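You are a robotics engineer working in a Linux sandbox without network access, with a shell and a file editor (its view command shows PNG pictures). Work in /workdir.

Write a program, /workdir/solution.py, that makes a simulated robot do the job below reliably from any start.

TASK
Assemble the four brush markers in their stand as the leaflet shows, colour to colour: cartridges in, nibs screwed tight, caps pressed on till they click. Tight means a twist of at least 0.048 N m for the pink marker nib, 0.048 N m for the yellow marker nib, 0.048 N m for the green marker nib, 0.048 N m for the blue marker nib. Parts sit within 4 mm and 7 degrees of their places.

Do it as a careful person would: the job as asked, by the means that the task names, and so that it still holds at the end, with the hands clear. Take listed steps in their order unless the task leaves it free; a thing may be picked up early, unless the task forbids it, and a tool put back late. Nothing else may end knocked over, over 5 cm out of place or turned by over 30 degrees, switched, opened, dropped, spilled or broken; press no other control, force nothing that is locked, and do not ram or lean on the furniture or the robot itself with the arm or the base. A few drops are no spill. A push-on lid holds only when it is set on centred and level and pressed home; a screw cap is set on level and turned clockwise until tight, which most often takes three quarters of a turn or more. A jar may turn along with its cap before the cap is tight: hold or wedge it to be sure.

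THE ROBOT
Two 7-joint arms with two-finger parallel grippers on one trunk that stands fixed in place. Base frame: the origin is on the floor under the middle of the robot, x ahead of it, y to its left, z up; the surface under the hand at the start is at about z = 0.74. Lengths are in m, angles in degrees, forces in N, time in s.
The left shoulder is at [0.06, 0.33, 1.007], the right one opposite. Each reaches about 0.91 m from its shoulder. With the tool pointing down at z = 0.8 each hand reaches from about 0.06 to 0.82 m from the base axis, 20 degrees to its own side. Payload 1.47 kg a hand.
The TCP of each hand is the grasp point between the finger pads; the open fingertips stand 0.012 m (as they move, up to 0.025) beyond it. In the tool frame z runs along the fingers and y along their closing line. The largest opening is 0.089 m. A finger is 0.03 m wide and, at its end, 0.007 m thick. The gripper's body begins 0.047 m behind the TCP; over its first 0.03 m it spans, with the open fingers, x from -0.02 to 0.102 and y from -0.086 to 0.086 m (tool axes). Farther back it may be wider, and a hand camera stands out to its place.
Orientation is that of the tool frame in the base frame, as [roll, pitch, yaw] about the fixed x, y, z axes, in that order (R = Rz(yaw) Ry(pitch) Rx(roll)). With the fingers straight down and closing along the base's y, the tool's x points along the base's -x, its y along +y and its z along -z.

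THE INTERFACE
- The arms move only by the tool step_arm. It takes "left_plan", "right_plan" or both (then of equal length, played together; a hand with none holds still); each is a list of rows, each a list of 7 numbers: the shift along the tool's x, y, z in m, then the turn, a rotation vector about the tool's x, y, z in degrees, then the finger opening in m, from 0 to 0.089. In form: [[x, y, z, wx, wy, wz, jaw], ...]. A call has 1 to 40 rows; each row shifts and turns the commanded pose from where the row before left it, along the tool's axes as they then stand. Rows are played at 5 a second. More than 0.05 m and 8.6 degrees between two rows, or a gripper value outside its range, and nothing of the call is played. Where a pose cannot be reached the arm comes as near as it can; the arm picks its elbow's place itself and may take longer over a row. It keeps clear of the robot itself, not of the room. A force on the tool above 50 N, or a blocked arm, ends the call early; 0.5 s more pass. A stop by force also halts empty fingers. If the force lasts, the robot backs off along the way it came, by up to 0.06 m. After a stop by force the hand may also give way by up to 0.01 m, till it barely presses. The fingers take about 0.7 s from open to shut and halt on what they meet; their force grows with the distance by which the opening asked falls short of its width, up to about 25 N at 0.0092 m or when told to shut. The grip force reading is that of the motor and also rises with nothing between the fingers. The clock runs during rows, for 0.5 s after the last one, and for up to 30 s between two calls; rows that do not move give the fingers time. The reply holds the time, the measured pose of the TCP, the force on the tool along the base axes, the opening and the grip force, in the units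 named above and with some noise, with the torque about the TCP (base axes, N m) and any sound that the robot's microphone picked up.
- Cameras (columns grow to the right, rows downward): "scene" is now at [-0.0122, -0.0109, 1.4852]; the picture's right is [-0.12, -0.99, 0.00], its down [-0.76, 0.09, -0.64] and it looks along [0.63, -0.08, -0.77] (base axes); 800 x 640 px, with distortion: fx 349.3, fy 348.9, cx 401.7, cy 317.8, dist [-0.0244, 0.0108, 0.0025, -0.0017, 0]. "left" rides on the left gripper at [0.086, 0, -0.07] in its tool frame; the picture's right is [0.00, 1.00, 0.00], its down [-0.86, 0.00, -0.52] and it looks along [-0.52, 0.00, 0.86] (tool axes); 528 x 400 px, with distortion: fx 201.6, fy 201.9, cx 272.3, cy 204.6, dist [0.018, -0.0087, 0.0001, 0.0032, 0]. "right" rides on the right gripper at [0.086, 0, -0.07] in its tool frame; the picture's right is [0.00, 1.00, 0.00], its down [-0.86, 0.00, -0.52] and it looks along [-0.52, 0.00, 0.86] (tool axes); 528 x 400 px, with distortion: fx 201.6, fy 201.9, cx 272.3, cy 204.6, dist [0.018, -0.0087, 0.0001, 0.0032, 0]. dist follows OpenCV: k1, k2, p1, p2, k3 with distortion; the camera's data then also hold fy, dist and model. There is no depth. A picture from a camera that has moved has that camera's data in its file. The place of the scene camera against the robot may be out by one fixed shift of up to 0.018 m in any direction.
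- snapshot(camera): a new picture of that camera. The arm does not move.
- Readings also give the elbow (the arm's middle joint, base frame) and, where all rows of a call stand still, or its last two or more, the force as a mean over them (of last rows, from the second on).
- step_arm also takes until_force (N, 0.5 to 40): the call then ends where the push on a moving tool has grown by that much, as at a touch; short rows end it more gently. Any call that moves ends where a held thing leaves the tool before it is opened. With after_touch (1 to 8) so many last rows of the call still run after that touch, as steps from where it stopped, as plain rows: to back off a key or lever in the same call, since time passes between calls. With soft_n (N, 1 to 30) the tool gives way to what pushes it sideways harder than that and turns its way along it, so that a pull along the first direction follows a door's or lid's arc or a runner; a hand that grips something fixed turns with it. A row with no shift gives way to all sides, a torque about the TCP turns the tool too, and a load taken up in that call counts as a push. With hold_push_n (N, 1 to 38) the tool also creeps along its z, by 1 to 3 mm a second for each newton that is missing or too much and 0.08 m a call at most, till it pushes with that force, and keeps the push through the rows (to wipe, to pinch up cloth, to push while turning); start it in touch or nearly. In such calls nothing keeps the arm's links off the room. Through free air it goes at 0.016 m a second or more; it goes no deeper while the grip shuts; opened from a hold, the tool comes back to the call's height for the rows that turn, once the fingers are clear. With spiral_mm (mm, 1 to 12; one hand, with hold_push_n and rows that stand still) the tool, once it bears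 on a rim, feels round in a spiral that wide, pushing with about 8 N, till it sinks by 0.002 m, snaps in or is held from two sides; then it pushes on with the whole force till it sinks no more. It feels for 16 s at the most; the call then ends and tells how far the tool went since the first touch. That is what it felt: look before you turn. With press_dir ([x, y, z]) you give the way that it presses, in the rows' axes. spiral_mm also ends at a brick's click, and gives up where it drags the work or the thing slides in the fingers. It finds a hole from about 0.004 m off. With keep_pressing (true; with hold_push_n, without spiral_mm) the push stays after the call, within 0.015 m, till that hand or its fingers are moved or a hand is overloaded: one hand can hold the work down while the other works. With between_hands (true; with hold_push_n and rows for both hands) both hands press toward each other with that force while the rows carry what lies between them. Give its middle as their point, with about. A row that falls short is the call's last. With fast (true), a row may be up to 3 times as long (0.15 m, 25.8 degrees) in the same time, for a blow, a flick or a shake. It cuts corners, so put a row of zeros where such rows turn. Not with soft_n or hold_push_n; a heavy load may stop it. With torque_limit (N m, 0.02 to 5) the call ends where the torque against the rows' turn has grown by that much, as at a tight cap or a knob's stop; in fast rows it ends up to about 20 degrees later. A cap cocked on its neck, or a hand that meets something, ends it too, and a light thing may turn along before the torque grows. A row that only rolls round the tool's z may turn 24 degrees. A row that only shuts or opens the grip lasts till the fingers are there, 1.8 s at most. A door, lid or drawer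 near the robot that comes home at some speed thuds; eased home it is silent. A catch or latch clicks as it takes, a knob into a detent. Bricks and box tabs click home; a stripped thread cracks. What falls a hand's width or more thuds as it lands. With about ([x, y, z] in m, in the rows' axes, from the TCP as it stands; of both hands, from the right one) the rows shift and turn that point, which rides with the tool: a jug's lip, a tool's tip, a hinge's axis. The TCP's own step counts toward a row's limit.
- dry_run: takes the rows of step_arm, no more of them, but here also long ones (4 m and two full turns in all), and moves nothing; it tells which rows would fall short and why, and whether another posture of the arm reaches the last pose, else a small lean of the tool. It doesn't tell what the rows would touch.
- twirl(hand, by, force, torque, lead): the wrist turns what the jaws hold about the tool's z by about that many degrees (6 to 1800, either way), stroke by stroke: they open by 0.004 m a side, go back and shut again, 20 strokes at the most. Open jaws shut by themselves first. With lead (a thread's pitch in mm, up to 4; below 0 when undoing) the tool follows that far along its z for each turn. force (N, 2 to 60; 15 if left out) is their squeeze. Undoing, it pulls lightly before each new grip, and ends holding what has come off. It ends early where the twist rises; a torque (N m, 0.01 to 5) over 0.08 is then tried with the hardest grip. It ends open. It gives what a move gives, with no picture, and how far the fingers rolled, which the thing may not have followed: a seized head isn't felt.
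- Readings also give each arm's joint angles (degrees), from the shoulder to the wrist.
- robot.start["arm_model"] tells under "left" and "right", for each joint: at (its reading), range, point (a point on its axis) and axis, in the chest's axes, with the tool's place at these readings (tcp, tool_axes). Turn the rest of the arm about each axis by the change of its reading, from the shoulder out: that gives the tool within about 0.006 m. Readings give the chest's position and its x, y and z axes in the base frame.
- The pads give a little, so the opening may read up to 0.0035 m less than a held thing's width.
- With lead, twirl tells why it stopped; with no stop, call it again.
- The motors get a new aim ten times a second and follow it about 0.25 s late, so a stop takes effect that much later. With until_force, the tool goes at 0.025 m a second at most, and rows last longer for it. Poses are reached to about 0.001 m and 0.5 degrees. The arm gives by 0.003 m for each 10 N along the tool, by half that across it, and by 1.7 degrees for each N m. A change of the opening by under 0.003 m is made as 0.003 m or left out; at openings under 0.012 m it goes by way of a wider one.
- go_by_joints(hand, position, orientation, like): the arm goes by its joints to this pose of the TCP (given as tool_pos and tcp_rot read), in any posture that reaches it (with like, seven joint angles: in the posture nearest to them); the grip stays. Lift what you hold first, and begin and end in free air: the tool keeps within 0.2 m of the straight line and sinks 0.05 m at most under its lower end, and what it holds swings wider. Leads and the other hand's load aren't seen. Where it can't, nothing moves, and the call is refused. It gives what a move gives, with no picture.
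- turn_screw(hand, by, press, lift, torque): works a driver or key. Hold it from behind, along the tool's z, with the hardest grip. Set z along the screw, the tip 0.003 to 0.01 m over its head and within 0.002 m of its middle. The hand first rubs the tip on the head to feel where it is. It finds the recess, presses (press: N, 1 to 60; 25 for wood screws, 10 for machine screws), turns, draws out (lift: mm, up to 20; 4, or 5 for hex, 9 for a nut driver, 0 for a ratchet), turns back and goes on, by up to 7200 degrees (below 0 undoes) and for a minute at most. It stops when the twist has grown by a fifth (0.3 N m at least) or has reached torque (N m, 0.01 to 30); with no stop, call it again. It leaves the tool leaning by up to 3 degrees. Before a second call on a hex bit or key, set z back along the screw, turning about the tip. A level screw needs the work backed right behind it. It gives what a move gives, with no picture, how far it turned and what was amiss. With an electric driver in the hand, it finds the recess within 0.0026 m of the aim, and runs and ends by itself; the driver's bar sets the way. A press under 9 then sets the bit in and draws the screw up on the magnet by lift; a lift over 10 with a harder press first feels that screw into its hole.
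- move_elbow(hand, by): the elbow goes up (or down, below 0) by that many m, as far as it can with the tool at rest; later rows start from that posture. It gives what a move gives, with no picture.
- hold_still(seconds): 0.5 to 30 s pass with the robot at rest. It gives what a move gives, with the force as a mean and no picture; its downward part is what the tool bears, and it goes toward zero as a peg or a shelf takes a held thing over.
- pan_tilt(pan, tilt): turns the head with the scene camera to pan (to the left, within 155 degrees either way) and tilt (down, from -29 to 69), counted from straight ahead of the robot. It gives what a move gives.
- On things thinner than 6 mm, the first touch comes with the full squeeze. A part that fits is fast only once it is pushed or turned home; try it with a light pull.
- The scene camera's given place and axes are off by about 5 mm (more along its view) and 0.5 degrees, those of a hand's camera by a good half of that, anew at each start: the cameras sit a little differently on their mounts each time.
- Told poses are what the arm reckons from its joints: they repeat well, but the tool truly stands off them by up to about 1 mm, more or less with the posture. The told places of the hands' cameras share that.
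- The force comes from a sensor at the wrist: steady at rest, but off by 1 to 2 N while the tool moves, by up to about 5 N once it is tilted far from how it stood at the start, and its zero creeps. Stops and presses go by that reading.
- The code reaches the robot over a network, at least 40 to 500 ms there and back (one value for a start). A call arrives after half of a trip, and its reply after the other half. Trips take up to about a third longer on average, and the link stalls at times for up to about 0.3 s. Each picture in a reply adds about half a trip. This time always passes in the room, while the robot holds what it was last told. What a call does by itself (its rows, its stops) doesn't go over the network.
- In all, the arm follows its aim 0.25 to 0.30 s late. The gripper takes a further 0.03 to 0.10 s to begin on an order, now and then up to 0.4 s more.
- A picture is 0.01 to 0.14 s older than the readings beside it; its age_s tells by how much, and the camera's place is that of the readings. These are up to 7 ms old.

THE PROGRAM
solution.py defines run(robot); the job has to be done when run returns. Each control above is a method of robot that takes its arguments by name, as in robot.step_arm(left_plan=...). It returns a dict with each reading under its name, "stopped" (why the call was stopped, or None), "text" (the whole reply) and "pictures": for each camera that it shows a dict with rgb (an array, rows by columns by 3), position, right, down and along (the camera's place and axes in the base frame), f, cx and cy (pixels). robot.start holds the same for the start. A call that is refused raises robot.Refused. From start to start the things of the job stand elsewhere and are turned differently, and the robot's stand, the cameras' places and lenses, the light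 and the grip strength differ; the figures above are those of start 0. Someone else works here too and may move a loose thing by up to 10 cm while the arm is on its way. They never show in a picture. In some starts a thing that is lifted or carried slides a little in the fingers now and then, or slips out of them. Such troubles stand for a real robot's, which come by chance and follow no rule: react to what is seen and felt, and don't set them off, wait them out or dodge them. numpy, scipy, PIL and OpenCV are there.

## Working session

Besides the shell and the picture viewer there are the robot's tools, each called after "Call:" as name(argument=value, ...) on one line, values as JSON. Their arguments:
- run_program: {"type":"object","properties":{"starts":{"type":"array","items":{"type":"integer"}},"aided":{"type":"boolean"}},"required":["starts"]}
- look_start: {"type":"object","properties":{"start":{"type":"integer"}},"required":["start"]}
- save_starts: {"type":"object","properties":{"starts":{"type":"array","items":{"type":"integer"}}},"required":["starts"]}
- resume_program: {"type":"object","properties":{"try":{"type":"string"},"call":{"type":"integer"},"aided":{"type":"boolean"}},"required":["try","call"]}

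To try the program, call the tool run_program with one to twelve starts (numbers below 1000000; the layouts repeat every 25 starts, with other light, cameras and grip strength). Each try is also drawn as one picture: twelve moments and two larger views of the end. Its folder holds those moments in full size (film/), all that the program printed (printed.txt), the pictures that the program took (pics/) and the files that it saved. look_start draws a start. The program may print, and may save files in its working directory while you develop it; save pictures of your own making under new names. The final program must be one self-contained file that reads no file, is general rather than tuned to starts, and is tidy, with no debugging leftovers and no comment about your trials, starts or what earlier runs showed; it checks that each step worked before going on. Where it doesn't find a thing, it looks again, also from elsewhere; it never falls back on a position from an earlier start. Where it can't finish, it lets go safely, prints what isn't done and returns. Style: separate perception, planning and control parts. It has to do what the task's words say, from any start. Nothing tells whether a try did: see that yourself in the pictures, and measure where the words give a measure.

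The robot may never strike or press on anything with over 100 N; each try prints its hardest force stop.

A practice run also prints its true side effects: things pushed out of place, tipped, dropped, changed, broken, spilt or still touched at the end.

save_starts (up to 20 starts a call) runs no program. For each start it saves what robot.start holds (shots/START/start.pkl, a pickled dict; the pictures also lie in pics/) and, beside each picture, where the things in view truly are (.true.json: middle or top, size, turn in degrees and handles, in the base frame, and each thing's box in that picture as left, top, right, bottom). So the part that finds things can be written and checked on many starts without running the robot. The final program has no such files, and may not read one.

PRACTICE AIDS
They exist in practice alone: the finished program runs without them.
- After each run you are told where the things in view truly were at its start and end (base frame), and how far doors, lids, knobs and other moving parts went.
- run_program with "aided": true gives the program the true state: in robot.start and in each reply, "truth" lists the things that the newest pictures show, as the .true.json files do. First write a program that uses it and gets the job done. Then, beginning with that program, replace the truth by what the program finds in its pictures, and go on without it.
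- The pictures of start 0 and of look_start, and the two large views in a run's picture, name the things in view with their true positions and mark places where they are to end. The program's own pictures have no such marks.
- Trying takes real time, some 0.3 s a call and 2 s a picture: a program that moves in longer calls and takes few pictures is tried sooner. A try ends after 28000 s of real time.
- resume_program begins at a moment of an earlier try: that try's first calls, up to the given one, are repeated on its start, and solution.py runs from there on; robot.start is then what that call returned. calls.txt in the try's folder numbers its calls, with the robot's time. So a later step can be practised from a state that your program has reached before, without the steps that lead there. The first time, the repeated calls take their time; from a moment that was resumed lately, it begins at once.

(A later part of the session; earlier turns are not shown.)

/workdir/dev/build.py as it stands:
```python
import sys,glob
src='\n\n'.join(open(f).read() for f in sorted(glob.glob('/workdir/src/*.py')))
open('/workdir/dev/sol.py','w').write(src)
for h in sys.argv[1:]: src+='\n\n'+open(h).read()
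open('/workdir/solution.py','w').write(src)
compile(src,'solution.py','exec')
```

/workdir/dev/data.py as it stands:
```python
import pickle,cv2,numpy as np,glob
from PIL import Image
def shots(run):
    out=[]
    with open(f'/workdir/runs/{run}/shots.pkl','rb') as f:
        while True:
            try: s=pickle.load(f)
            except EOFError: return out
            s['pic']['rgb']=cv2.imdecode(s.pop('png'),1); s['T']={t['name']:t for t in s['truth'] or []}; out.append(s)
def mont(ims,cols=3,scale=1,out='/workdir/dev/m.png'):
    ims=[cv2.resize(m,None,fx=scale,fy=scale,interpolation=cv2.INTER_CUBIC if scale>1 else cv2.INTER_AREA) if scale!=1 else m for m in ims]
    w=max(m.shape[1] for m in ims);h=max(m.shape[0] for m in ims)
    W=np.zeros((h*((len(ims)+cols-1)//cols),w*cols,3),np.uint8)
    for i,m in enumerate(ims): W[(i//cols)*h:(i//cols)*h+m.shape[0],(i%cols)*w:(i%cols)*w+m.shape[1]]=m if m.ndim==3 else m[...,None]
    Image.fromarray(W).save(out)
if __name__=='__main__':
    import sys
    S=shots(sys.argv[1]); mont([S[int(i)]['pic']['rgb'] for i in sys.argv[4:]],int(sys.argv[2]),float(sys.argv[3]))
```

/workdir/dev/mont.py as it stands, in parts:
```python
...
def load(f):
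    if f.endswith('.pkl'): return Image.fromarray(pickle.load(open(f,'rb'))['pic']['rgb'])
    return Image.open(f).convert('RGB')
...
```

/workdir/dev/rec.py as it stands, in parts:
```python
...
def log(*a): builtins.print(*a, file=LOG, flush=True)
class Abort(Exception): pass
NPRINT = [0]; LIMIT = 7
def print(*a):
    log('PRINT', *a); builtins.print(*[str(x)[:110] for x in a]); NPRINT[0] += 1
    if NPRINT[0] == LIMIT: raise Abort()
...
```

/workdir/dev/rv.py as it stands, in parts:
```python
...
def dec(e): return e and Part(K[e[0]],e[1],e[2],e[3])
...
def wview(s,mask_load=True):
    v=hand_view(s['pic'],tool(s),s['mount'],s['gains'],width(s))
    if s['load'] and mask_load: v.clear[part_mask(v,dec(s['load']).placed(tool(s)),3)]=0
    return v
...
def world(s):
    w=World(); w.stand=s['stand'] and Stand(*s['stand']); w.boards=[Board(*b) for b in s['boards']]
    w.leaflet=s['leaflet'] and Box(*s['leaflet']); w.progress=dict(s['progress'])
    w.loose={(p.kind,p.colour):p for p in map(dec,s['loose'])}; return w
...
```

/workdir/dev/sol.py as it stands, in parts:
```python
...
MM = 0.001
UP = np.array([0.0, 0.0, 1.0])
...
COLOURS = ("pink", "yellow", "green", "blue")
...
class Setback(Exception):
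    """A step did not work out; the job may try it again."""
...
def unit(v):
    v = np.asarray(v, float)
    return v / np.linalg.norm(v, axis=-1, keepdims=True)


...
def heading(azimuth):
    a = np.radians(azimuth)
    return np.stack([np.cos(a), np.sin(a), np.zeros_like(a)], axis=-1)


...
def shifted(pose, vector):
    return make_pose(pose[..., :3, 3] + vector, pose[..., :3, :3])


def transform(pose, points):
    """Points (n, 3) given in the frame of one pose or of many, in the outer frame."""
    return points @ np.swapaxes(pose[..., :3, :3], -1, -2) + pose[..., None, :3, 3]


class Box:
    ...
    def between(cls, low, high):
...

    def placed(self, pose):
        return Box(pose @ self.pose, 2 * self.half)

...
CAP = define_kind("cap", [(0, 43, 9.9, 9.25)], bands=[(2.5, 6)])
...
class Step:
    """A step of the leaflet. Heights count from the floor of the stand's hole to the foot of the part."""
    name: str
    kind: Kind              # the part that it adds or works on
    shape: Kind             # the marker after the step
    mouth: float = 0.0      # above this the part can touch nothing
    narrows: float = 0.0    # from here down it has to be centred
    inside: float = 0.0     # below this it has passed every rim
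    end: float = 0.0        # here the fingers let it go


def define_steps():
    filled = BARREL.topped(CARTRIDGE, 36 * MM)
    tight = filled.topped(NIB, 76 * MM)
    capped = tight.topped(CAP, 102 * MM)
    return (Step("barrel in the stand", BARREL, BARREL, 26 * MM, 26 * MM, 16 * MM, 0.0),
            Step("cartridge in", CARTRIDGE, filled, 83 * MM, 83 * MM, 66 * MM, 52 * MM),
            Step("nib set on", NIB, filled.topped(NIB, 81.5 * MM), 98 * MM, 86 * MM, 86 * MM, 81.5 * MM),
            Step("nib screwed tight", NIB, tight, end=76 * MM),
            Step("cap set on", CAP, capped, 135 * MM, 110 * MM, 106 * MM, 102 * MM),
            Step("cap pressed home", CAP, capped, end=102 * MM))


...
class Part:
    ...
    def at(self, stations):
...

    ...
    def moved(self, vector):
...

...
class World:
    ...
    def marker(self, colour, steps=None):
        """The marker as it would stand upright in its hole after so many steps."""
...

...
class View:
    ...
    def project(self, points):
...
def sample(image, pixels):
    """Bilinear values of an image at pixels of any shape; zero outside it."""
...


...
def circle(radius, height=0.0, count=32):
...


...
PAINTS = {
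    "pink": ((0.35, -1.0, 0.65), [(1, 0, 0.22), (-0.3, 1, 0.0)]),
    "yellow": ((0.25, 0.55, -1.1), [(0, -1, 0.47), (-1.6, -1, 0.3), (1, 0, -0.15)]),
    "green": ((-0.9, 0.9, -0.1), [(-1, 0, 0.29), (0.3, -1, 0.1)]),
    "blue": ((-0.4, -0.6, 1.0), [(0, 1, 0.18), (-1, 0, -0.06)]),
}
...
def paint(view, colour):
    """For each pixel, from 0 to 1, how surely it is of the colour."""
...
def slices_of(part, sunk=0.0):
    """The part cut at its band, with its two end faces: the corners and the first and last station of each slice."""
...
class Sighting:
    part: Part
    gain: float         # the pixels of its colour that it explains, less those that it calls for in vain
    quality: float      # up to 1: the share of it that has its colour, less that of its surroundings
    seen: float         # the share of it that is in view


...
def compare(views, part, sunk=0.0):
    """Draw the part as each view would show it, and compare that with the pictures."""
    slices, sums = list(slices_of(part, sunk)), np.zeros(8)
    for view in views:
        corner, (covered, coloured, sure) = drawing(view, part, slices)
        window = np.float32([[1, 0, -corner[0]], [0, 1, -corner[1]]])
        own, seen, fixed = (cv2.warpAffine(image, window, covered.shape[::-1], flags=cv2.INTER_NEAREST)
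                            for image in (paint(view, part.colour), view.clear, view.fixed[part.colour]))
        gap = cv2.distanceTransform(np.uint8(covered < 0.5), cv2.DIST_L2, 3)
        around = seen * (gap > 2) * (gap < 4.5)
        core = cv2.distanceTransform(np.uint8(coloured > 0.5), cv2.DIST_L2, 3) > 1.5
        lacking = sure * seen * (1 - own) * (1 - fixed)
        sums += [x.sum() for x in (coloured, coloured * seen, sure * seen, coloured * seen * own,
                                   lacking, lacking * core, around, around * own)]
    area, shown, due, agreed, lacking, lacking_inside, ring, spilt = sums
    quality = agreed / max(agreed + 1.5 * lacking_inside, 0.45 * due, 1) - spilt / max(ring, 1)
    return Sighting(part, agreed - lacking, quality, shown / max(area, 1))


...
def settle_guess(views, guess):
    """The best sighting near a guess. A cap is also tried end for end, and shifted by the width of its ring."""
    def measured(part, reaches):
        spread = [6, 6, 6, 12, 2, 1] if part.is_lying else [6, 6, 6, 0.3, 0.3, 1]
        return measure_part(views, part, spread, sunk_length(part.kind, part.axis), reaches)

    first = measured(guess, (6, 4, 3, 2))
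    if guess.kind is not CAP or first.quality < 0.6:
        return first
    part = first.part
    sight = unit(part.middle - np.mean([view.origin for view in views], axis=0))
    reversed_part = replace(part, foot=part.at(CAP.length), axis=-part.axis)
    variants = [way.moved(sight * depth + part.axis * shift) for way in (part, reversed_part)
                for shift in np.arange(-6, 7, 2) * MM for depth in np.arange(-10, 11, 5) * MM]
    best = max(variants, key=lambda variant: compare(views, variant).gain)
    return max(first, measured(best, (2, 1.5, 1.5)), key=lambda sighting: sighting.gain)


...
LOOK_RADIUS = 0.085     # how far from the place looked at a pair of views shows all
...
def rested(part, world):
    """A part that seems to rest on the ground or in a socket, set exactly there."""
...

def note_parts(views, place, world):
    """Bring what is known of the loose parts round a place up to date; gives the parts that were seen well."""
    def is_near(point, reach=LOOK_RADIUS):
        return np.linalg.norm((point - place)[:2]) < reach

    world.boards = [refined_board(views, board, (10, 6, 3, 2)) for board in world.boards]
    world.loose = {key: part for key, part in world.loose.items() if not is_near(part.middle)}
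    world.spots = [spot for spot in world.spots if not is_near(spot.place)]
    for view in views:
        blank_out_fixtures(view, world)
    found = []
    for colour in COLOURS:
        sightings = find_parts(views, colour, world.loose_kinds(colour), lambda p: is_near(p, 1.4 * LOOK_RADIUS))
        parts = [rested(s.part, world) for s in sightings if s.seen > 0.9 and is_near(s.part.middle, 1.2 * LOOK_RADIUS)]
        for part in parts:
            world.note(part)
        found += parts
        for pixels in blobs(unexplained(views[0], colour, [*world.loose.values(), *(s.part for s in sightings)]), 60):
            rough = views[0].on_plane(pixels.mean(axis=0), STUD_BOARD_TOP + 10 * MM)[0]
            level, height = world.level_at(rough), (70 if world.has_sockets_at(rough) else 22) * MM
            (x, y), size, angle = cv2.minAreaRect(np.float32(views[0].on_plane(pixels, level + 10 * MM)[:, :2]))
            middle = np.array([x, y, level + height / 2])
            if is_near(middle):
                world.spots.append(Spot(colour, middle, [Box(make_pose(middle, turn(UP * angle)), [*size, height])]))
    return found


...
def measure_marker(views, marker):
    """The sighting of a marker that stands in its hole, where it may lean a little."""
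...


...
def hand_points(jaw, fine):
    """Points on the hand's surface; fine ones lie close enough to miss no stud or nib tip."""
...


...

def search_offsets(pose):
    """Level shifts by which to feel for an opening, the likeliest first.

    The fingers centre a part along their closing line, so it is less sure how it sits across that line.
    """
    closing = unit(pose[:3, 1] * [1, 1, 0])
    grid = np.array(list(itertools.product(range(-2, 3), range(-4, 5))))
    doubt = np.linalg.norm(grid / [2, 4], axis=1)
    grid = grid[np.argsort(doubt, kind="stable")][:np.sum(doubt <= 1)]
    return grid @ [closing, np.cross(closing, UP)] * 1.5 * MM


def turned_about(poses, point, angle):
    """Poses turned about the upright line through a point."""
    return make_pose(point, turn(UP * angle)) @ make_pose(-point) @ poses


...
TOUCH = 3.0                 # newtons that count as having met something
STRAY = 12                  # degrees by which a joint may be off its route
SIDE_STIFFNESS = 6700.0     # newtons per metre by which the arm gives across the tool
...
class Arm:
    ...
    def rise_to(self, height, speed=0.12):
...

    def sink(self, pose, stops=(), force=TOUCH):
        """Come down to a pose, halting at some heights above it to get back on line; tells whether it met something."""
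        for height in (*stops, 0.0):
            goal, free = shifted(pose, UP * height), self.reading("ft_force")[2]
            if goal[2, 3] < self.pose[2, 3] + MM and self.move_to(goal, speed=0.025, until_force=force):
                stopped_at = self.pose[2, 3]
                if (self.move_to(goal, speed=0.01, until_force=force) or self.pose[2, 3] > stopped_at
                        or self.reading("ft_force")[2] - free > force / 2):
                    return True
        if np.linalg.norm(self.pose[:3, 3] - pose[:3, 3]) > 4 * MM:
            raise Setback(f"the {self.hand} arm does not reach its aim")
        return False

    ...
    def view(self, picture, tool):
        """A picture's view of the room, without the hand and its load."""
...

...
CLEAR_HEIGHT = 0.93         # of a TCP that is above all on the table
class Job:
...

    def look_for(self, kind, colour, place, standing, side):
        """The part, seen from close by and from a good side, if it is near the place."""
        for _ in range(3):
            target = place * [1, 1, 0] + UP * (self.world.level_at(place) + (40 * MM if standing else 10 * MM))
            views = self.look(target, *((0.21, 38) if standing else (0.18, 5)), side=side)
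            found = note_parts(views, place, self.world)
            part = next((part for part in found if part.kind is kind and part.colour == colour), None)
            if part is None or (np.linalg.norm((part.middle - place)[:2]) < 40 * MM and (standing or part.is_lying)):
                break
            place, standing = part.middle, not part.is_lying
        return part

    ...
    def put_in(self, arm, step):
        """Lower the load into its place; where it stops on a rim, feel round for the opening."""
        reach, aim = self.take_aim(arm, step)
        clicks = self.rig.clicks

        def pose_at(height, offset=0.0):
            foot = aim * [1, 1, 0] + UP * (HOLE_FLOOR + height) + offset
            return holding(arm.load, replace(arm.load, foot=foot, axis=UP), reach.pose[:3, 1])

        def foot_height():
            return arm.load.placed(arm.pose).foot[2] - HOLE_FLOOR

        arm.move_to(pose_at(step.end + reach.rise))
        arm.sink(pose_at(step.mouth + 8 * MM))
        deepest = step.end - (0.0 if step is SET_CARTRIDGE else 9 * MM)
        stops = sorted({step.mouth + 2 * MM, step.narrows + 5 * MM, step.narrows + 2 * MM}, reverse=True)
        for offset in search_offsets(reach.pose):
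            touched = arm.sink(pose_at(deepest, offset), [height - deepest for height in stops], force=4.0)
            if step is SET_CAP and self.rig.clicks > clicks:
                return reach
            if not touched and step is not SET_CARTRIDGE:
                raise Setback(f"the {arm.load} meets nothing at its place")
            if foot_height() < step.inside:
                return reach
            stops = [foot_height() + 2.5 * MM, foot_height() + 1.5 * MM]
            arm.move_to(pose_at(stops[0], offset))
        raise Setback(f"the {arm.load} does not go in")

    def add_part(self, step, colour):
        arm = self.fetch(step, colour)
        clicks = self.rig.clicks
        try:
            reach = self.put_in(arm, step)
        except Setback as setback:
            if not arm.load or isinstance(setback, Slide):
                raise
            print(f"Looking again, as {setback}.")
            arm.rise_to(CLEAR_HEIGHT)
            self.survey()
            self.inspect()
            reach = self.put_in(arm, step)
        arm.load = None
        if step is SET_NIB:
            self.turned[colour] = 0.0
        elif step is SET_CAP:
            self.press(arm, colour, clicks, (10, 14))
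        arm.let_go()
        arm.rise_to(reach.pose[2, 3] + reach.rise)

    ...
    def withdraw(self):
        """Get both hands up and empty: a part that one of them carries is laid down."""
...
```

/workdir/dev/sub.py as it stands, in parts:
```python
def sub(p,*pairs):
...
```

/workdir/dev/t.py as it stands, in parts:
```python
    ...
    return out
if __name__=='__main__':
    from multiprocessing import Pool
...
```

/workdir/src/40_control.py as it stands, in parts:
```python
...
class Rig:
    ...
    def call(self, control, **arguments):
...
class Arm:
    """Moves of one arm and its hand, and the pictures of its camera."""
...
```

View /workdir/dev/m.png

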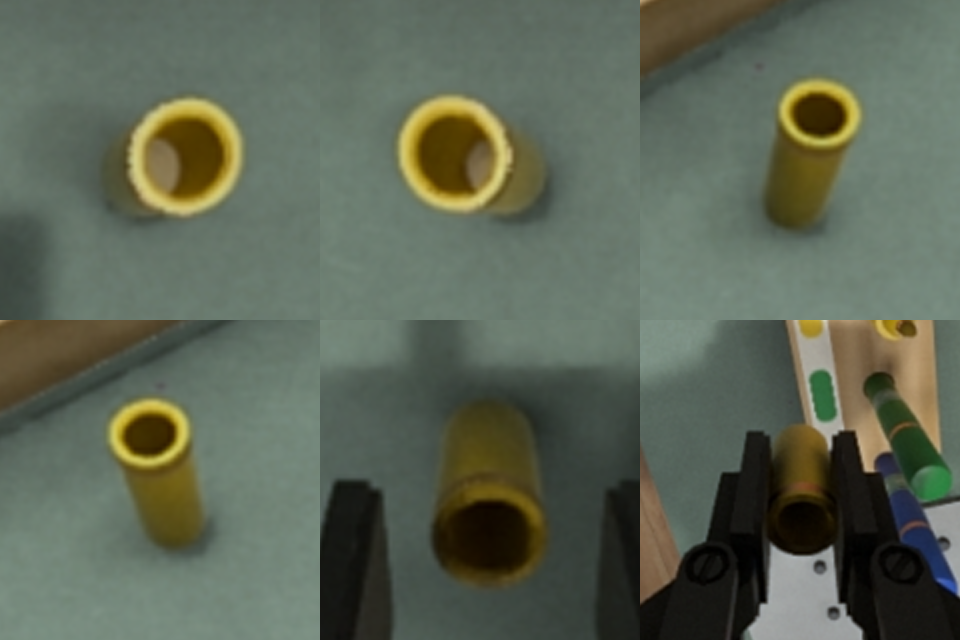

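```bash
cd /workdir/dev && cat > t_cap.py <<'EOF'
from rv import *
import glob
from multiprocessing import Pool
def one(r):
    S=shots(r); out=[]
    for i in range(len(S)-2):
        a,b,c=S[i:i+3]
        if not(a['tag']==b['tag']=='look_for' and c['tag']=='pick'): continue
        V=None
        for e in c['loose']:
            p=dec(e)
            if p.kind is not CAP: continue
            old=[dec(x) for x in b['loose'] if x[0]=='cap' and x[1]==p.colour]
            if old and np.allclose(old[0].foot,p.foot): continue
            V=V or [wview(a),wview(b)]
            st=np.arange(-4,47.1,.5)*MM
            prof=[]
            for v in V:
                sight=unit(v.origin-p.middle); n=unit(sight-p.axis*(sight@p.axis)); t=np.cross(n,p.axis)
                pts=np.array([p.at(st)+9.7*MM*(n*np.cos(x)+t*np.sin(x)) for x in (-.6,-.3,0,.3,.6)])
                prof.append(np.stack([sample(v.rgb[...,k],v.project(pts)) for k in range(3)],-1))
            flip=replace(p,foot=p.at(CAP.length),axis=-p.axis)
            sight=unit(p.middle-np.mean([v.origin for v in V],0))
            g=[max(compare(V,w.moved(sight*d+p.axis*s)).gain for s in np.arange(-6,7,2)*MM for d in (-5*MM,0,5*MM)) for w in (p,flip)]
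            out.append((r,i,p.colour,p.tilt,g,np.array(prof),e))
    return out
if __name__=='__main__':
    R=[x.split('/')[-1] for x in sorted(glob.glob('../runs/02[2-5]_*'))]
    with Pool(4) as P: res=sum(P.map(one,R),[])
    pickle.dump(res,open('caps.pkl','wb'))
    for c in COLOURS:
        m=sorted((round((g[0]-g[1])/g[0],3),r[4:],i,round(t)) for r,i,cc,t,g,_,_ in res if cc==c)
        print(c,len(m),'median',m[len(m)//2][0],[(float(a),b,c,d) for a,b,c,d in m[:6]])
    print([(r,i,c,round(t)) for r,i,c,t,_,_,_ in res if not 45<t<135])
EOF
nproc; time python3 t_cap.py
```

```text
2
pink 92 median 0.137 [(0.064, 'start201', 65, 0), (0.066, 'start1', 98, 0), (0.079, 'start201', 91, 0), (0.097, 'start202', 61, 90), (0.099, 'start113', 49, 89), (0.1, 'start1', 130, 0)]
yellow 108 median 0.086 [(0.017, 'start36', 62, 90), (0.028, 'start118', 93, 92), (0.029, 'start40', 69, 92), (0.039, 'start111', 61, 90), (0.039, 'start42', 116, 86), (0.04, 'start100', 54, 90)]
green 115 median 0.096 [(0.005, 'start201', 101, 89), (0.006, 'start208', 96, 89), (0.007, 'start201', 65, 88), (0.016, 'start207', 95, 90), (0.022, 'start116', 64, 91), (0.023, 'start8', 135, 90)]
blue 120 median 0.153 [(0.056, 'start119', 49, 88), (0.099, 'start24', 123, 90), (0.1, 'start29', 102, 91), (0.102, 'start214', 49, 90), (0.104, 'start203', 92, 91), (0.105, 'start100', 104, 91)]
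[('022_start1', 98, 'pink', 0), ('022_start1', 130, 'pink', 0), ('023_start31', 86, 'yellow', 0), ('025_start201', 65, 'pink', 0), ('025_start201', 91, 'pink', 0), ('025_start216', 115, 'yellow', 0)]
real	0m24.734s
user	0m46.442s
sys	0m1.615s
```

```bash
cd /workdir/dev && cat > v2.py <<'EOF'
from rv import *
res=pickle.load(open('caps.pkl','rb'))
cols=[]
for c in COLOURS:
    L=sorted([x for x in res if x[2]==c and 45<x[3]<135],key=lambda x:(x[4][0]-x[4][1])/x[4][0])
    L=L[:14]+L[14::12][:7]
    rows=[]
    for x in L:
        rows+= [x[5][0],x[5][1],np.zeros((1,x[5].shape[2],3))]
    im=np.vstack(rows)[:21*11]; cols.append(np.pad(im,((0,21*11-len(im)),(0,4),(0,0))))
im=np.clip(np.hstack(cols),0,255).astype(np.uint8)
Image.fromarray(cv2.resize(im,None,fx=2.6,fy=3.2,interpolation=cv2.INTER_NEAREST)).save('m.png')
EOF
python3 v2.py
```

```text
(no output)
```

View /workdir/dev/m.png

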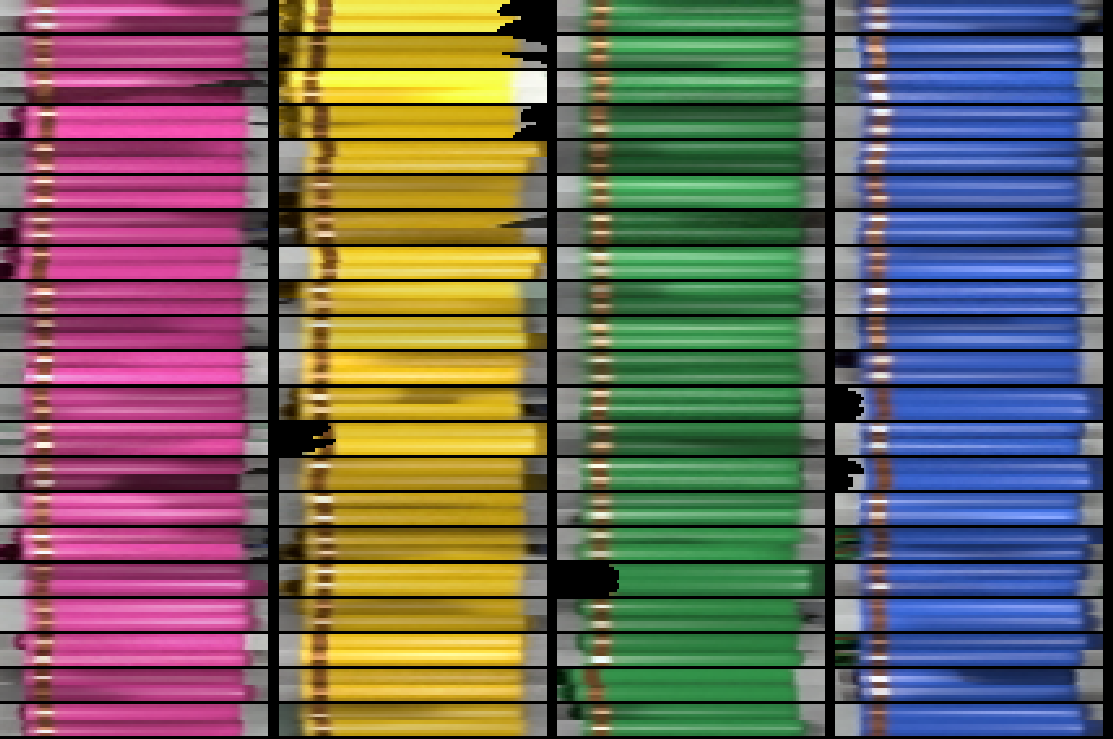

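```bash
cd /workdir/dev && grep -A12 "add_part cap set on green" ../runs/025_start200/log.txt | grep "^= " | cut -c1-200; grep "= measure_again <green cap" ../runs/025_start200/log.txt; cat > t_ring.py <<'EOF'
from rv import *
res=pickle.load(open('caps.pkl','rb'))
st=np.arange(-4,47.1,.5)
def chroma(p):
    l=np.log(ndimage.gaussian_filter1d(p,1,axis=2)+5); return np.stack([l[...,0]-l[...,1],l[...,2]-l[...,1]],-1)
for c in COLOURS:
    a=np.concatenate([chroma(x[5])[:,:,16:18].reshape(-1,2) for x in res if x[2]==c]); b=np.concatenate([chroma(x[5])[:,:,50].reshape(-1,2) for x in res if x[2]==c])
    print(c,'ring',np.percentile(a,[10,50,90],axis=0).T.ravel(),'body',np.percentile(b,[10,50,90],axis=0).T.ravel())
for COP,W in (((.42,-.3),.35),((.42,-.3),.5),((.4,-.35),.45)):
  for c in COLOURS:
    o=[]
    for x in res:
        if x[2]!=c: continue
        cop=np.clip(1-np.linalg.norm(chroma(x[5])-COP,axis=-1)/W,0,1).mean((0,1))
        cop=ndimage.uniform_filter1d(cop,4); pad=np.pad(cop,7,mode='edge')
        r=cop-np.maximum(pad[:-14],pad[14:])
        o.append((r[st<10].max(),r[st>33].max(),st[np.argmax(r*(st<10))],x[3],x[0][9:],x[1]))
    ly=np.array([k[:3] for k in o if 45<k[3]<135])
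    print(COP,W,c,'own min/5%/med',np.percentile(ly[:,0],[0,5,50]),'other max',ly[:,1].max().round(2),'pos',np.percentile(ly[:,2],[0,5,50,95,100]),[(round(float(k[0]),2),round(float(k[1]),2)) for k in o if k[3]<45])
EOF
python3 t_ring.py
```

```text
= measure_again <green cap [ 564.2 -345.5  759.5] tilt 88.4 az 6 > 0.0s
pink ring [ 0.09  0.56  0.7  -0.21 -0.09  0.05] body [0.67 1.01 1.09 0.43 0.67 0.75]
yellow ring [ 0.04  0.35  0.44 -1.32 -0.83 -0.17] body [ 0.08  0.19  0.22 -1.89 -1.4  -0.75]
green ring [-0.03  0.17  0.29 -0.62 -0.5  -0.14] body [-0.98 -0.87 -0.5  -0.65 -0.6  -0.37]
blue ring [ 0.05  0.3   0.37 -0.12 -0.    0.17] body [-0.53 -0.45 -0.21  0.48  0.68  0.72]
(0.42, -0.3) 0.35 pink own min/5%/med [0.   0.05 0.18] other max 0.0 pos [-4.   4.   4.5  4.5  5.5] [(0.3, 0.0), (0.18, 0.0), (0.17, 0.0), (0.03, 0.0)]
(0.42, -0.3) 0.35 yellow own min/5%/med [0.   0.01 0.04] other max 0.05 pos [-3.5 -0.5  4.5  5.   6. ] [(0.0, 0.0), (0.0, 0.0)]
(0.42, -0.3) 0.35 green own min/5%/med [0.   0.   0.11] other max 0.0 pos [-4.   3.5  4.5  5.5  5.5] []
(0.42, -0.3) 0.35 blue own min/5%/med [0.   0.   0.07] other max 0.0 pos [-4.  -4.   4.   5.   5.5] []
(0.42, -0.3) 0.5 pink own min/5%/med [0.05 0.15 0.34] other max 0.06 pos [3.5 4.  4.5 5.  5.5] [(0.39, 0.0), (0.31, 0.0), (0.27, 0.0), (0.19, 0.0)]
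(0.42, -0.3) 0.5 yellow own min/5%/med [0.01 0.03 0.1 ] other max 0.27 pos [-3.   -0.88  0.5   5.    5.5 ] [(0.03, 0.01), (0.08, 0.0)]
(0.42, -0.3) 0.5 green own min/5%/med [0.  0.1 0.3] other max 0.01 pos [3.  3.5 4.5 5.5 6.5] []
(0.42, -0.3) 0.5 blue own min/5%/med [0.01 0.06 0.25] other max 0.0 pos [3.5  3.98 4.5  5.   5.5 ] []
(0.4, -0.35) 0.45 pink own min/5%/med [0.   0.08 0.23] other max 0.01 pos [-4.   4.   4.5  4.5  5.5] [(0.33, 0.0), (0.25, 0.0), (0.23, 0.0), (0.14, 0.0)]
(0.4, -0.35) 0.45 yellow own min/5%/med [0.02 0.03 0.08] other max 0.25 pos [-1.   0.   1.5  5.   5.5] [(0.02, 0.01), (0.05, 0.0)]
(0.4, -0.35) 0.45 green own min/5%/med [0.   0.09 0.31] other max 0.01 pos [3.  3.5 4.5 5.5 6.5] []
(0.4, -0.35) 0.45 blue own min/5%/med [0.   0.   0.13] other max 0.0 pos [-4.   3.5  4.5  5.   5.5] []
```

```bash
cd /workdir/dev && cat > t_ring.py <<'EOF'
from rv import *
res=pickle.load(open('caps.pkl','rb'))
st=np.arange(-4,47.1,.5)
for D,K,mode in ((7,20,'all'),(7,20,'inner'),(6,20,'inner'),(7,40,'inner'),(8,40,'inner')):
  for c in COLOURS:
    o=[]
    for x in res:
        if x[2]!=c: continue
        P=ndimage.uniform_filter1d(x[5],3,axis=2)
        l=np.log(P+K); pad=np.pad(l,((0,0),(0,0),(D,D),(0,0)),mode='edge')
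        a,b=l-pad[:,:,:-2*D],l-pad[:,:,2*D:]
        r=(np.minimum(np.abs(a),np.abs(b))*(a*b>0)).sum(-1)
        if mode=='inner':
            lg=np.log(P+5); red,blue=lg[...,0]-lg[...,1],lg[...,2]-lg[...,1]
            pt=np.clip(.5+np.minimum.reduce([u*red+v*blue-w for u,v,w in PAINTS[c][1]])/.12,0,1)
            pp=np.pad(pt,((0,0),(0,0),(D,D)),mode='edge')
            r=r*(pp[:,:,:-2*D]+pp[:,:,2*D:])/2*(0.3+np.minimum(pp[:,:,:-2*D],pp[:,:,2*D:]))
        r=r.mean((0,1))
        o.append((r[st<10].max(),r[st>33].max(),st[np.argmax(r*(st<10))],x[3],x[0][9:],x[1]))
    ly=np.array([k[:3] for k in o if 45<k[3]<135])
    print(D,K,mode,c,'own',np.percentile(ly[:,0],[0,5,50]),'other',ly[:,1].max().round(2),'ratio',np.sort(ly[:,0]/ly[:,1])[:3].round(1),'pos',np.percentile(ly[:,2],[0,5,95,100]),[(round(float(k[0]),2),round(float(k[1]),2)) for k in o if k[3]<45][:2])
EOF
python3 t_ring.py
```

```text
7 20 all pink own [0.02 0.6  0.85] other 0.69 ratio [0.8 1.7 1.8] pos [-1.5 -1.   4.5  9. ] [(0.09, 0.09), (0.07, 0.2)]
7 20 all yellow own [0.24 0.6  0.93] other 0.78 ratio [1.7 2.  2.5] pos [-1.5 -1.   5.   6. ] [(0.0, 0.01), (0.06, 1.76)]
7 20 all green own [0.09 0.61 0.91] other 0.71 ratio [0.5 1.3 1.4] pos [-1.  -0.5  6.   6.5] []
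7 20 all blue own [0.57 0.69 0.96] other 1.23 ratio [1.1 1.4 1.5] pos [-1.5  -0.5   4.52  5.5 ] []
7 20 inner pink own [0.01 0.77 1.05] other 0.17 ratio [0.5 8.  8.1] pos [-1.5  3.5  4.5  9.5] [(0.01, 0.12), (0.02, 0.26)]
7 20 inner yellow own [0.05 0.32 0.99] other 0.26 ratio [1.5 1.6 1.7] pos [-1.    4.    5.38  9.  ] [(0.0, 0.01), (0.02, 2.29)]
7 20 inner green own [0.01 0.12 0.78] other 0.22 ratio [0.1 0.5 0.8] pos [2.5  3.85 6.   7.5 ] []
7 20 inner blue own [0.6  0.79 1.23] other 0.51 ratio [2.2 3.9 3.9] pos [-1.5  3.5  5.   6. ] []
6 20 inner pink own [0.02 0.78 1.09] other 0.17 ratio [0.7 7.6 7.9] pos [-1.5  3.5  4.5  9.5] [(0.01, 0.12), (0.02, 0.24)]
6 20 inner yellow own [0.05 0.48 1.18] other 0.28 ratio [1.6 1.7 2.7] pos [2.  4.  5.5 7. ] [(0.0, 0.01), (0.02, 2.02)]
6 20 inner green own [0.01 0.1  0.76] other 0.21 ratio [0.1 0.5 0.8] pos [-1.5   3.35  5.5   7.  ] []
6 20 inner blue own [0.64 0.83 1.27] other 0.49 ratio [2.2 4.3 4.3] pos [-1.5   3.5   4.52  5.5 ] []
7 40 inner pink own [0.01 0.65 0.9 ] other 0.13 ratio [0.5 7.4 8.5] pos [-1.5   3.5   4.82  9.5 ] [(0.01, 0.1), (0.02, 0.22)]
7 40 inner yellow own [0.04 0.27 0.84] other 0.16 ratio [1.7 1.8 1.8] pos [0.5  4.   5.38 7.5 ] [(0.0, 0.01), (0.01, 1.89)]
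7 40 inner green own [0.01 0.1  0.66] other 0.19 ratio [0.1 0.5 1. ] pos [3.   3.85 6.   7.5 ] []
7 40 inner blue own [0.53 0.7  1.06] other 0.34 ratio [2.9 4.2 4.3] pos [-1.5  3.5  5.   6. ] []
8 40 inner pink own [0.   0.58 0.81] other 0.14 ratio [0.3 6.6 7.9] pos [-1.5  4.   5.   9.5] [(0.01, 0.1), (0.01, 0.23)]
8 40 inner yellow own [0.03 0.19 0.63] other 0.18 ratio [1.3 1.3 1.6] pos [-1.5   4.    5.88  8.5 ] [(0.0, 0.01), (0.02, 1.96)]
8 40 inner green own [0.01 0.09 0.56] other 0.19 ratio [0.1 0.4 0.7] pos [3.   4.   6.15 7.5 ] []
8 40 inner blue own [0.46 0.62 0.95] other 0.34 ratio [2.7 3.2 3.4] pos [-2.    3.98  5.02  6.5 ] []
```

```bash
cd /workdir/dev && cat > t_ring.py <<'EOF'
from rv import *
res=pickle.load(open('caps.pkl','rb'))
st=np.arange(-4,47.1,.5)
for T in (0.03,.1):
  for c in COLOURS:
    o=[]
    for x in res:
        if x[2]!=c: continue
        P=ndimage.gaussian_filter1d(x[5],1,axis=2)
        lg=np.log(P+5); red,blue=lg[...,0]-lg[...,1],lg[...,2]-lg[...,1]
        pt=np.clip(.5+np.minimum.reduce([u*red+v*blue-w for u,v,w in PAINTS[c][1]])/.12,0,1)
        r=ndimage.uniform_filter1d(((1-pt)*np.clip((red-T)/.1,0,1)).mean((0,1)),5)
        o.append((r[(st>2)&(st<7)].max(),r[st>33].max(),(x[4][0]-x[4][1])/x[4][0],x[3]))
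    ly=np.array([k[:3] for k in o if 45<k[3]<135])
    tot=ly[:,2]+0.1*(ly[:,0]-ly[:,1])
    print(T,c,'own',np.percentile(ly[:,0],[0,5,50]),'other',np.percentile(ly[:,1],[50,95,100]),'margin',np.sort(ly[:,2])[:4].round(3)*100,'->',np.sort(tot)[:4].round(3)*100)
# bore cue
def bore(V,p):
    top=p.middle+UP*CAP.length/2
    return [round(float(np.median([sample(v.rgb.sum(2),v.project(top+circle(a*MM))) for v in V])/np.median([sample(v.rgb.sum(2),v.project(top+circle(8.3*MM))) for v in V])),2) for a in (4,)]
for x in res:
    if x[3]<45 or x[3]>135:
        S=shots(x[0]); print(x[0],x[1],x[2],bore([wview(S[x[1]]),wview(S[x[1]+1])],dec(x[6])))
S=shots('025_start216'); print('from above',bore([wview(S[113]),wview(S[114])],Part(CAP,'yellow',np.array([.4391,-.1408,.740]),UP)))
for r in ('025_start201','025_start202','025_start203','025_start204','025_start207','025_start208'):
    S=shots(r); V=[wview(s) for s in S[-2:]]; w=world(S[-1])
    out=[]
    for c in COLOURS:
        m=measure_marker(V,w.marker(c,5)).part; out+=bore(V,Part(CAP,c,m.at(102*MM),UP))
    print(r,out)
EOF
python3 t_ring.py
```

```text
0.03 pink own [0.5  0.77 0.93] other [0.28 0.38 0.4 ] margin [ 9.7  9.9 10.  10.4] -> [13.3 16.2 16.4 16.4]
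0.03 yellow own [0.02 0.19 0.38] other [0.23 0.39 0.48] margin [1.7 2.8 2.9 3.9] -> [3.2 3.9 4.3 5.2]
0.03 green own [0.   0.16 0.65] other [0.   0.   0.17] margin [0.5 0.6 0.7 1.6] -> [3.3 5.1 5.4 6.8]
0.03 blue own [0.59 0.64 0.87] other [0.  0.  0.3] margin [ 5.6  9.9 10.  10.2] -> [11.9 16.  17.1 17.4]
0.1 pink own [0.22 0.7  0.86] other [0.12 0.16 0.23] margin [ 9.7  9.9 10.  10.4] -> [14.9 17.5 17.6 17.6]
0.1 yellow own [0.   0.09 0.3 ] other [0.03 0.12 0.15] margin [1.7 2.8 2.9 3.9] -> [4.4 4.6 5.7 5.7]
0.1 green own [0.   0.02 0.46] other [0.   0.   0.11] margin [0.5 0.6 0.7 1.6] -> [2.7 3.2 3.2 4.1]
0.1 blue own [0.48 0.55 0.77] other [0.   0.   0.27] margin [ 5.6  9.9 10.  10.2] -> [10.6 15.6 16.1 16.4]
022_start1 98 pink [0.96]
022_start1 130 pink [0.98]
023_start31 86 yellow [0.92]
025_start201 65 pink [0.93]
025_start201 91 pink [1.0]
025_start216 115 yellow [0.22]
from above [0.31]
025_start201 [1.07, 1.03, 0.92, 1.04]
025_start202 [1.05, 1.03, 0.97, 1.03]
025_start203 [1.07, 1.03, 0.95, 1.03]
025_start204 [1.06, 0.96, 0.96, 1.06]
025_start207 [1.02, 1.05, 1.0, 1.04]
025_start208 [1.1, 1.02, 0.99, 1.07]
```

```bash
cd /workdir/dev && cat > e9.py <<'EOF'
from sub import sub, between
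sub('m', '''    inside: float = 0.0     # below this it has passed every rim
    end: float = 0.0        # here the fingers let it go
''', '''    inside: float = 0.0     # if it stops below this it is in, even if it has slid a little in the fingers
    end: float = 0.0        # here the fingers let it go
    play: float = 1.5 * MM  # from this far off it still finds its way
''',
'''98 * MM, 86 * MM, 86 * MM, 81.5 * MM),''', '''98 * MM, 86 * MM, 91 * MM, 81.5 * MM),''',
'''135 * MM, 110 * MM, 106 * MM, 102 * MM),''', '''135 * MM, 110 * MM, 118 * MM, 102 * MM, play=3 * MM),''')
between('p', 'def search_offsets(pose):', 'def turned_about(', '''def search_offsets(pose, spacing):
    """Level shifts by which to feel for an opening, the likeliest first.

    The fingers centre a part along their closing line, so it is less sure how it sits across that line.
    """
    closing = unit(pose[:3, 1] * [1, 1, 0])
    grid = np.array(list(itertools.product(range(-2, 3), range(-4, 5)))) * spacing
    doubt = np.linalg.norm(grid / MM / [3, 6], axis=1)
    return grid[np.argsort(doubt, kind="stable")][:np.sum(doubt < 1.01)] @ [closing, np.cross(closing, UP)]


''')
sub('v', '''    gain: float         # the pixels of its colour that it explains, less those that it calls for in vain''',
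'''    gain: float         # the pixels that it explains, less those that it calls for in vain''',
'''    slices, sums = list(slices_of(part, sunk)), np.zeros(8)''', '''    slices, sums = list(slices_of(part, sunk)), np.zeros(9)''',
'''        own, seen, fixed = (cv2.warpAffine(image, window, covered.shape[::-1], flags=cv2.INTER_NEAREST)
                            for image in (paint(view, part.colour), view.clear, view.fixed[part.colour]))
''', '''        images = (paint(view, part.colour), view.clear, view.fixed[part.colour], view.chroma[0])
        own, seen, fixed, red = (cv2.warpAffine(image, window, covered.shape[::-1], flags=cv2.INTER_NEAREST)
                                 for image in images)
''',
'''        sums += [x.sum() for x in (coloured, coloured * seen, sure * seen, coloured * seen * own,
                                   lacking, lacking * core, around, around * own)]
    area, shown, due, agreed, lacking, lacking_inside, ring, spilt = sums
    quality = agreed / max(agreed + 1.5 * lacking_inside, 0.45 * due, 1) - spilt / max(ring, 1)
    return Sighting(part, agreed - lacking, quality, shown / max(area, 1))
''', '''        copper_ring = (part.kind is CAP) * (covered - coloured) * seen * (1 - own) * np.clip((red - 0.05) / 0.1, 0, 1)
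        sums += [x.sum() for x in (coloured, coloured * seen, sure * seen, coloured * seen * own, copper_ring,
                                   lacking, lacking * core, around, around * own)]
    area, shown, due, agreed, copper_ring, lacking, lacking_inside, around, spilt = sums
    quality = agreed / max(agreed + 1.5 * lacking_inside, 0.45 * due, 1) - spilt / max(around, 1)
    return Sighting(part, agreed + copper_ring - lacking, quality, shown / max(area, 1))
''',
'''    reversed_part = replace(part, foot=part.at(CAP.length), axis=-part.axis)
    variants = [way.moved(sight * depth + part.axis * shift) for way in (part, reversed_part)
''', '''    variants = [way.moved(sight * depth + part.axis * shift) for way in (part, part.reversed())
''',
'''def note_parts(views, place, world):''', '''def right_way_up(views, part):
    """A standing cap as its upper end shows it: the open end is dark in the middle. Other parts stay as they are."""
    if part.kind is not CAP or part.is_lying:
        return part
    top = part.middle + UP * CAP.length / 2
    middle, rim = (np.median([sample(view.rgb.sum(axis=2), view.project(top + circle(radius))) for view in views])
                   for radius in (4 * MM, 8.3 * MM))
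    return part if (middle < 0.65 * rim) == (part.axis[2] < 0) else part.reversed()


def note_parts(views, place, world):''',
'''        parts = [rested(s.part, world) for s in sightings if s.seen > 0.9 and is_near(s.part.middle, 1.2 * LOOK_RADIUS)]
''', '''        parts = [right_way_up(views, rested(s.part, world)) for s in sightings
                 if s.seen > 0.9 and is_near(s.part.middle, 1.2 * LOOK_RADIUS)]
''')
sub('m', '''    def placed(self, pose):
        return replace(self, foot=pose[:3, :3] @ self.foot''', '''    def reversed(self):
        return replace(self, foot=self.at(self.kind.length), axis=-self.axis)

    def placed(self, pose):
        return replace(self, foot=pose[:3, :3] @ self.foot''')
sub('c', '''    def sink(self, pose, stops=(), force=TOUCH):''', '''    def rise_clear(self):
        """Go straight up until the hand and its load are above all that may stand on the table."""
        pose = self.pose
        lowest = transform(pose, hand_points(round(self.width, 3), False))[:, 2].min()
        if self.load:
            lowest = min(lowest, self.load.placed(pose).lowest)
        self.rise_to(pose[2, 3] + CLEAR_HEIGHT - lowest)

    def sink(self, pose, stops=(), force=TOUCH):''',
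'''STRAY = 12 ''', '''CLEAR_HEIGHT = 0.915        # a little above a finished marker in the stand
STRAY = 12 ''')
import re
p='/workdir/src/50_job.py'; s=open(p).read()
s=re.sub(r'CLEAR_HEIGHT = 0.93 .*\n','',s); print(s.count('arm.rise_to(CLEAR_HEIGHT)'))
s=s.replace('arm.rise_to(CLEAR_HEIGHT)','arm.rise_clear()').replace('search_offsets(reach.pose)','search_offsets(reach.pose, step.play)')
open(p,'w').write(s)
EOF
python3 e9.py && cd .. && python3 dev/build.py dev/rec.py && awk 'length>120 {print FILENAME":"FNR": "length}' src/*.py; cd dev; python3 -c "
from sol import *
print((search_offsets(np.eye(4),3*MM)/MM).round(1)[:, :2].tolist(), len(search_offsets(np.eye(4),1.5*MM)))"; python3 t_cap.py | cut -c1-250; cat > v3.py <<'EOF'
from rv import *
S=shots('025_start216')
for idx in ((113,114),(115,116)):
    w=world(S[idx[0]]); print([(str(p),p.middle*1000,p.tilt) for p in note_parts([wview(S[i]) for i in idx],np.array([.44,-.14,.76]),w)])
EOF
python3 v3.py
```

```text
3
[[0.0, 0.0], [-3.0, 0.0], [3.0, 0.0], [0.0, -3.0], [-6.0, 0.0], [6.0, 0.0], [0.0, 3.0]] 25
pink 92 median 0.188 [(0.093, 'start201', 65, 0), (0.095, 'start1', 98, 0), (0.114, 'start201', 91, 0), (0.138, 'start1', 130, 0), (0.149, 'start113', 49, 89), (0.153, 'start34', 54, 92)]
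yellow 108 median 0.118 [(0.048, 'start216', 115, 0), (0.049, 'start118', 93, 92), (0.055, 'start40', 69, 92), (0.061, 'start36', 62, 90), (0.062, 'start42', 116, 86), (0.069, 'start216', 63, 89)]
green 115 median 0.136 [(0.032, 'start8', 89, 89), (0.044, 'start208', 59, 89), (0.048, 'start105', 92, 90), (0.057, 'start8', 135, 90), (0.064, 'start201', 101, 89), (0.065, 'start201', 65, 88)]
blue 120 median 0.204 [(0.105, 'start119', 49, 88), (0.136, 'start29', 102, 91), (0.146, 'start214', 49, 90), (0.154, 'start14', 73, 91), (0.154, 'start204', 108, 89), (0.159, 'start30', 61, 91)]
[('022_start1', 98, 'pink', 0), ('022_start1', 130, 'pink', 0), ('023_start31', 86, 'yellow', 0), ('025_start201', 65, 'pink', 0), ('025_start201', 91, 'pink', 0), ('025_start216', 115, 'yellow', 0)]
[('yellow cap', array([ 439.08, -140.81,  761.5 ]), np.float64(179.98722092702886))]
[('yellow cap', array([ 439.26, -141.35,  761.52]), np.float64(179.88471230463438))]
```

```bash
cd /workdir/dev && cat > e10.py <<'EOF'
from sub import sub, between
sub('c', '''    def rise_clear(self):
        """Go straight up until the hand and its load are above all that may stand on the table."""''',
'''    def rise_clear(self, extra=0.0):
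        """Go straight up until the hand and its load are above all that may stand on the table."""''',
'''        self.rise_to(pose[2, 3] + CLEAR_HEIGHT - lowest)''', '''        self.rise_to(pose[2, 3] + CLEAR_HEIGHT + extra - lowest)''')
sub('j', '''    def withdraw(self):
        """Get both hands up and empty: a part that one of them carries is laid down."""''',
'''    def withdraw(self, extra_height=0.0):
        """Get both hands up and empty: a part that one of them carries is laid down."""''',
'''            arm.rise_clear()
            if not arm.load:''', '''            arm.rise_clear(extra_height)
            if not arm.load:''',
'''                    mishaps += 1
                    self.withdraw()''', '''                    mishaps += 1
                    self.withdraw(0.02 * (mishaps - 1))''')
EOF
python3 e10.py; cat > inject.py <<'EOF'
# ---- development: fault injection ----
LIMIT = 30
def print(*a):
    log('PRINT', *a); NPRINT[0] += 1
    if a[0].startswith(('All four', 'Not done', 'While')): builtins.print(NPRINT[0], a[0][:100])
    if NPRINT[0] == LIMIT: raise Abort()
FAULT = {}; RNG = []
_init2 = Job.__init__
def _job2(self, robot):
    _init2(self, robot)
    rng = np.random.default_rng(int(robot.start['pictures']['scene']['rgb'].sum()) % 100003); RNG.append(rng)
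    for step in (SET_BARREL, SET_CARTRIDGE, SET_NIB, SET_CAP):
        FAULT[step, COLOURS[rng.integers(4)]] = str(rng.choice(['drop', 'drop', 'abort', 'aim'] + ['nopress'] * (step is SET_CAP)))
    if rng.random() < 0.4: FAULT[TIGHTEN, COLOURS[rng.integers(4)]] = 'abort'
    log('FAULTS', [(s.name, c, f) for (s, c), f in FAULT.items()])
Job.__init__ = _job2
NOW = {}
_work = Job.work
def _work2(self, step, colour):
    NOW.clear(); NOW.update(f=FAULT.get((step, colour)), key=(step, colour), n=0)
    return _work(self, step, colour)
Job.work = _work2
def spent():
    log('INJECT', NOW['key'][0].name, NOW['key'][1], NOW['f']); FAULT.pop(NOW['key'], None); NOW['f'] = None
_ta = Job.take_aim
def _take_aim(self, arm, step):
    if NOW['f'] == 'drop': NOW['n'] = int(RNG[0].integers(1, 8))
    reach, aim = _ta(self, arm, step)
    if NOW['f'] == 'aim':
        spent(); aim = aim + heading(np.float64(RNG[0].uniform(0, 360))) * 3.5 * MM
    return reach, aim
Job.take_aim = _take_aim
_ck = Arm.checked
def _checked(self, reply, may_stop):
    if NOW.get('f') == 'drop' and NOW['n'] and self.load:
        NOW['n'] -= 1
        if not NOW['n']:
            spent()
            for jaw in (self.width + 0.012, 0.0): reply = self.rig.call('step_arm', **{self.hand + '_plan': [[0] * 6 + [jaw]]})
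    return _ck(self, reply, may_stop)
Arm.checked = _checked
_sink = Arm.sink
def _sink2(self, pose, stops=(), force=TOUCH):
    if force == 4.0 and NOW['f'] in ('abort', 'nopress'):
        _sink(self, shifted(pose, UP * 16 * MM), stops[:1])
        if NOW['f'] == 'nopress':
            return True
        NOW['n'] += 1
        if NOW['n'] == 2: spent()
        raise Setback('injected')
    return _sink(self, pose, stops, force)
Arm.sink = _sink2
_press = Job.press
def _press2(self, arm, colour, clicks, forces):
    if NOW['f'] == 'nopress':
        spent(); forces = ()
    return _press(self, arm, colour, clicks, forces)
Job.press = _press2
_tw = Arm.twist
def _twist(self, point):
    if NOW['f'] == 'abort':
        NOW['n'] += 1
        if NOW['n'] == 8:
            spent(); raise Setback('injected')
    return _tw(self, point)
Arm.twist = _twist
EOF
cd .. && python3 dev/build.py dev/rec.py dev/inject.py && cp -r src dev/src_025
```

```text
(no output)
```

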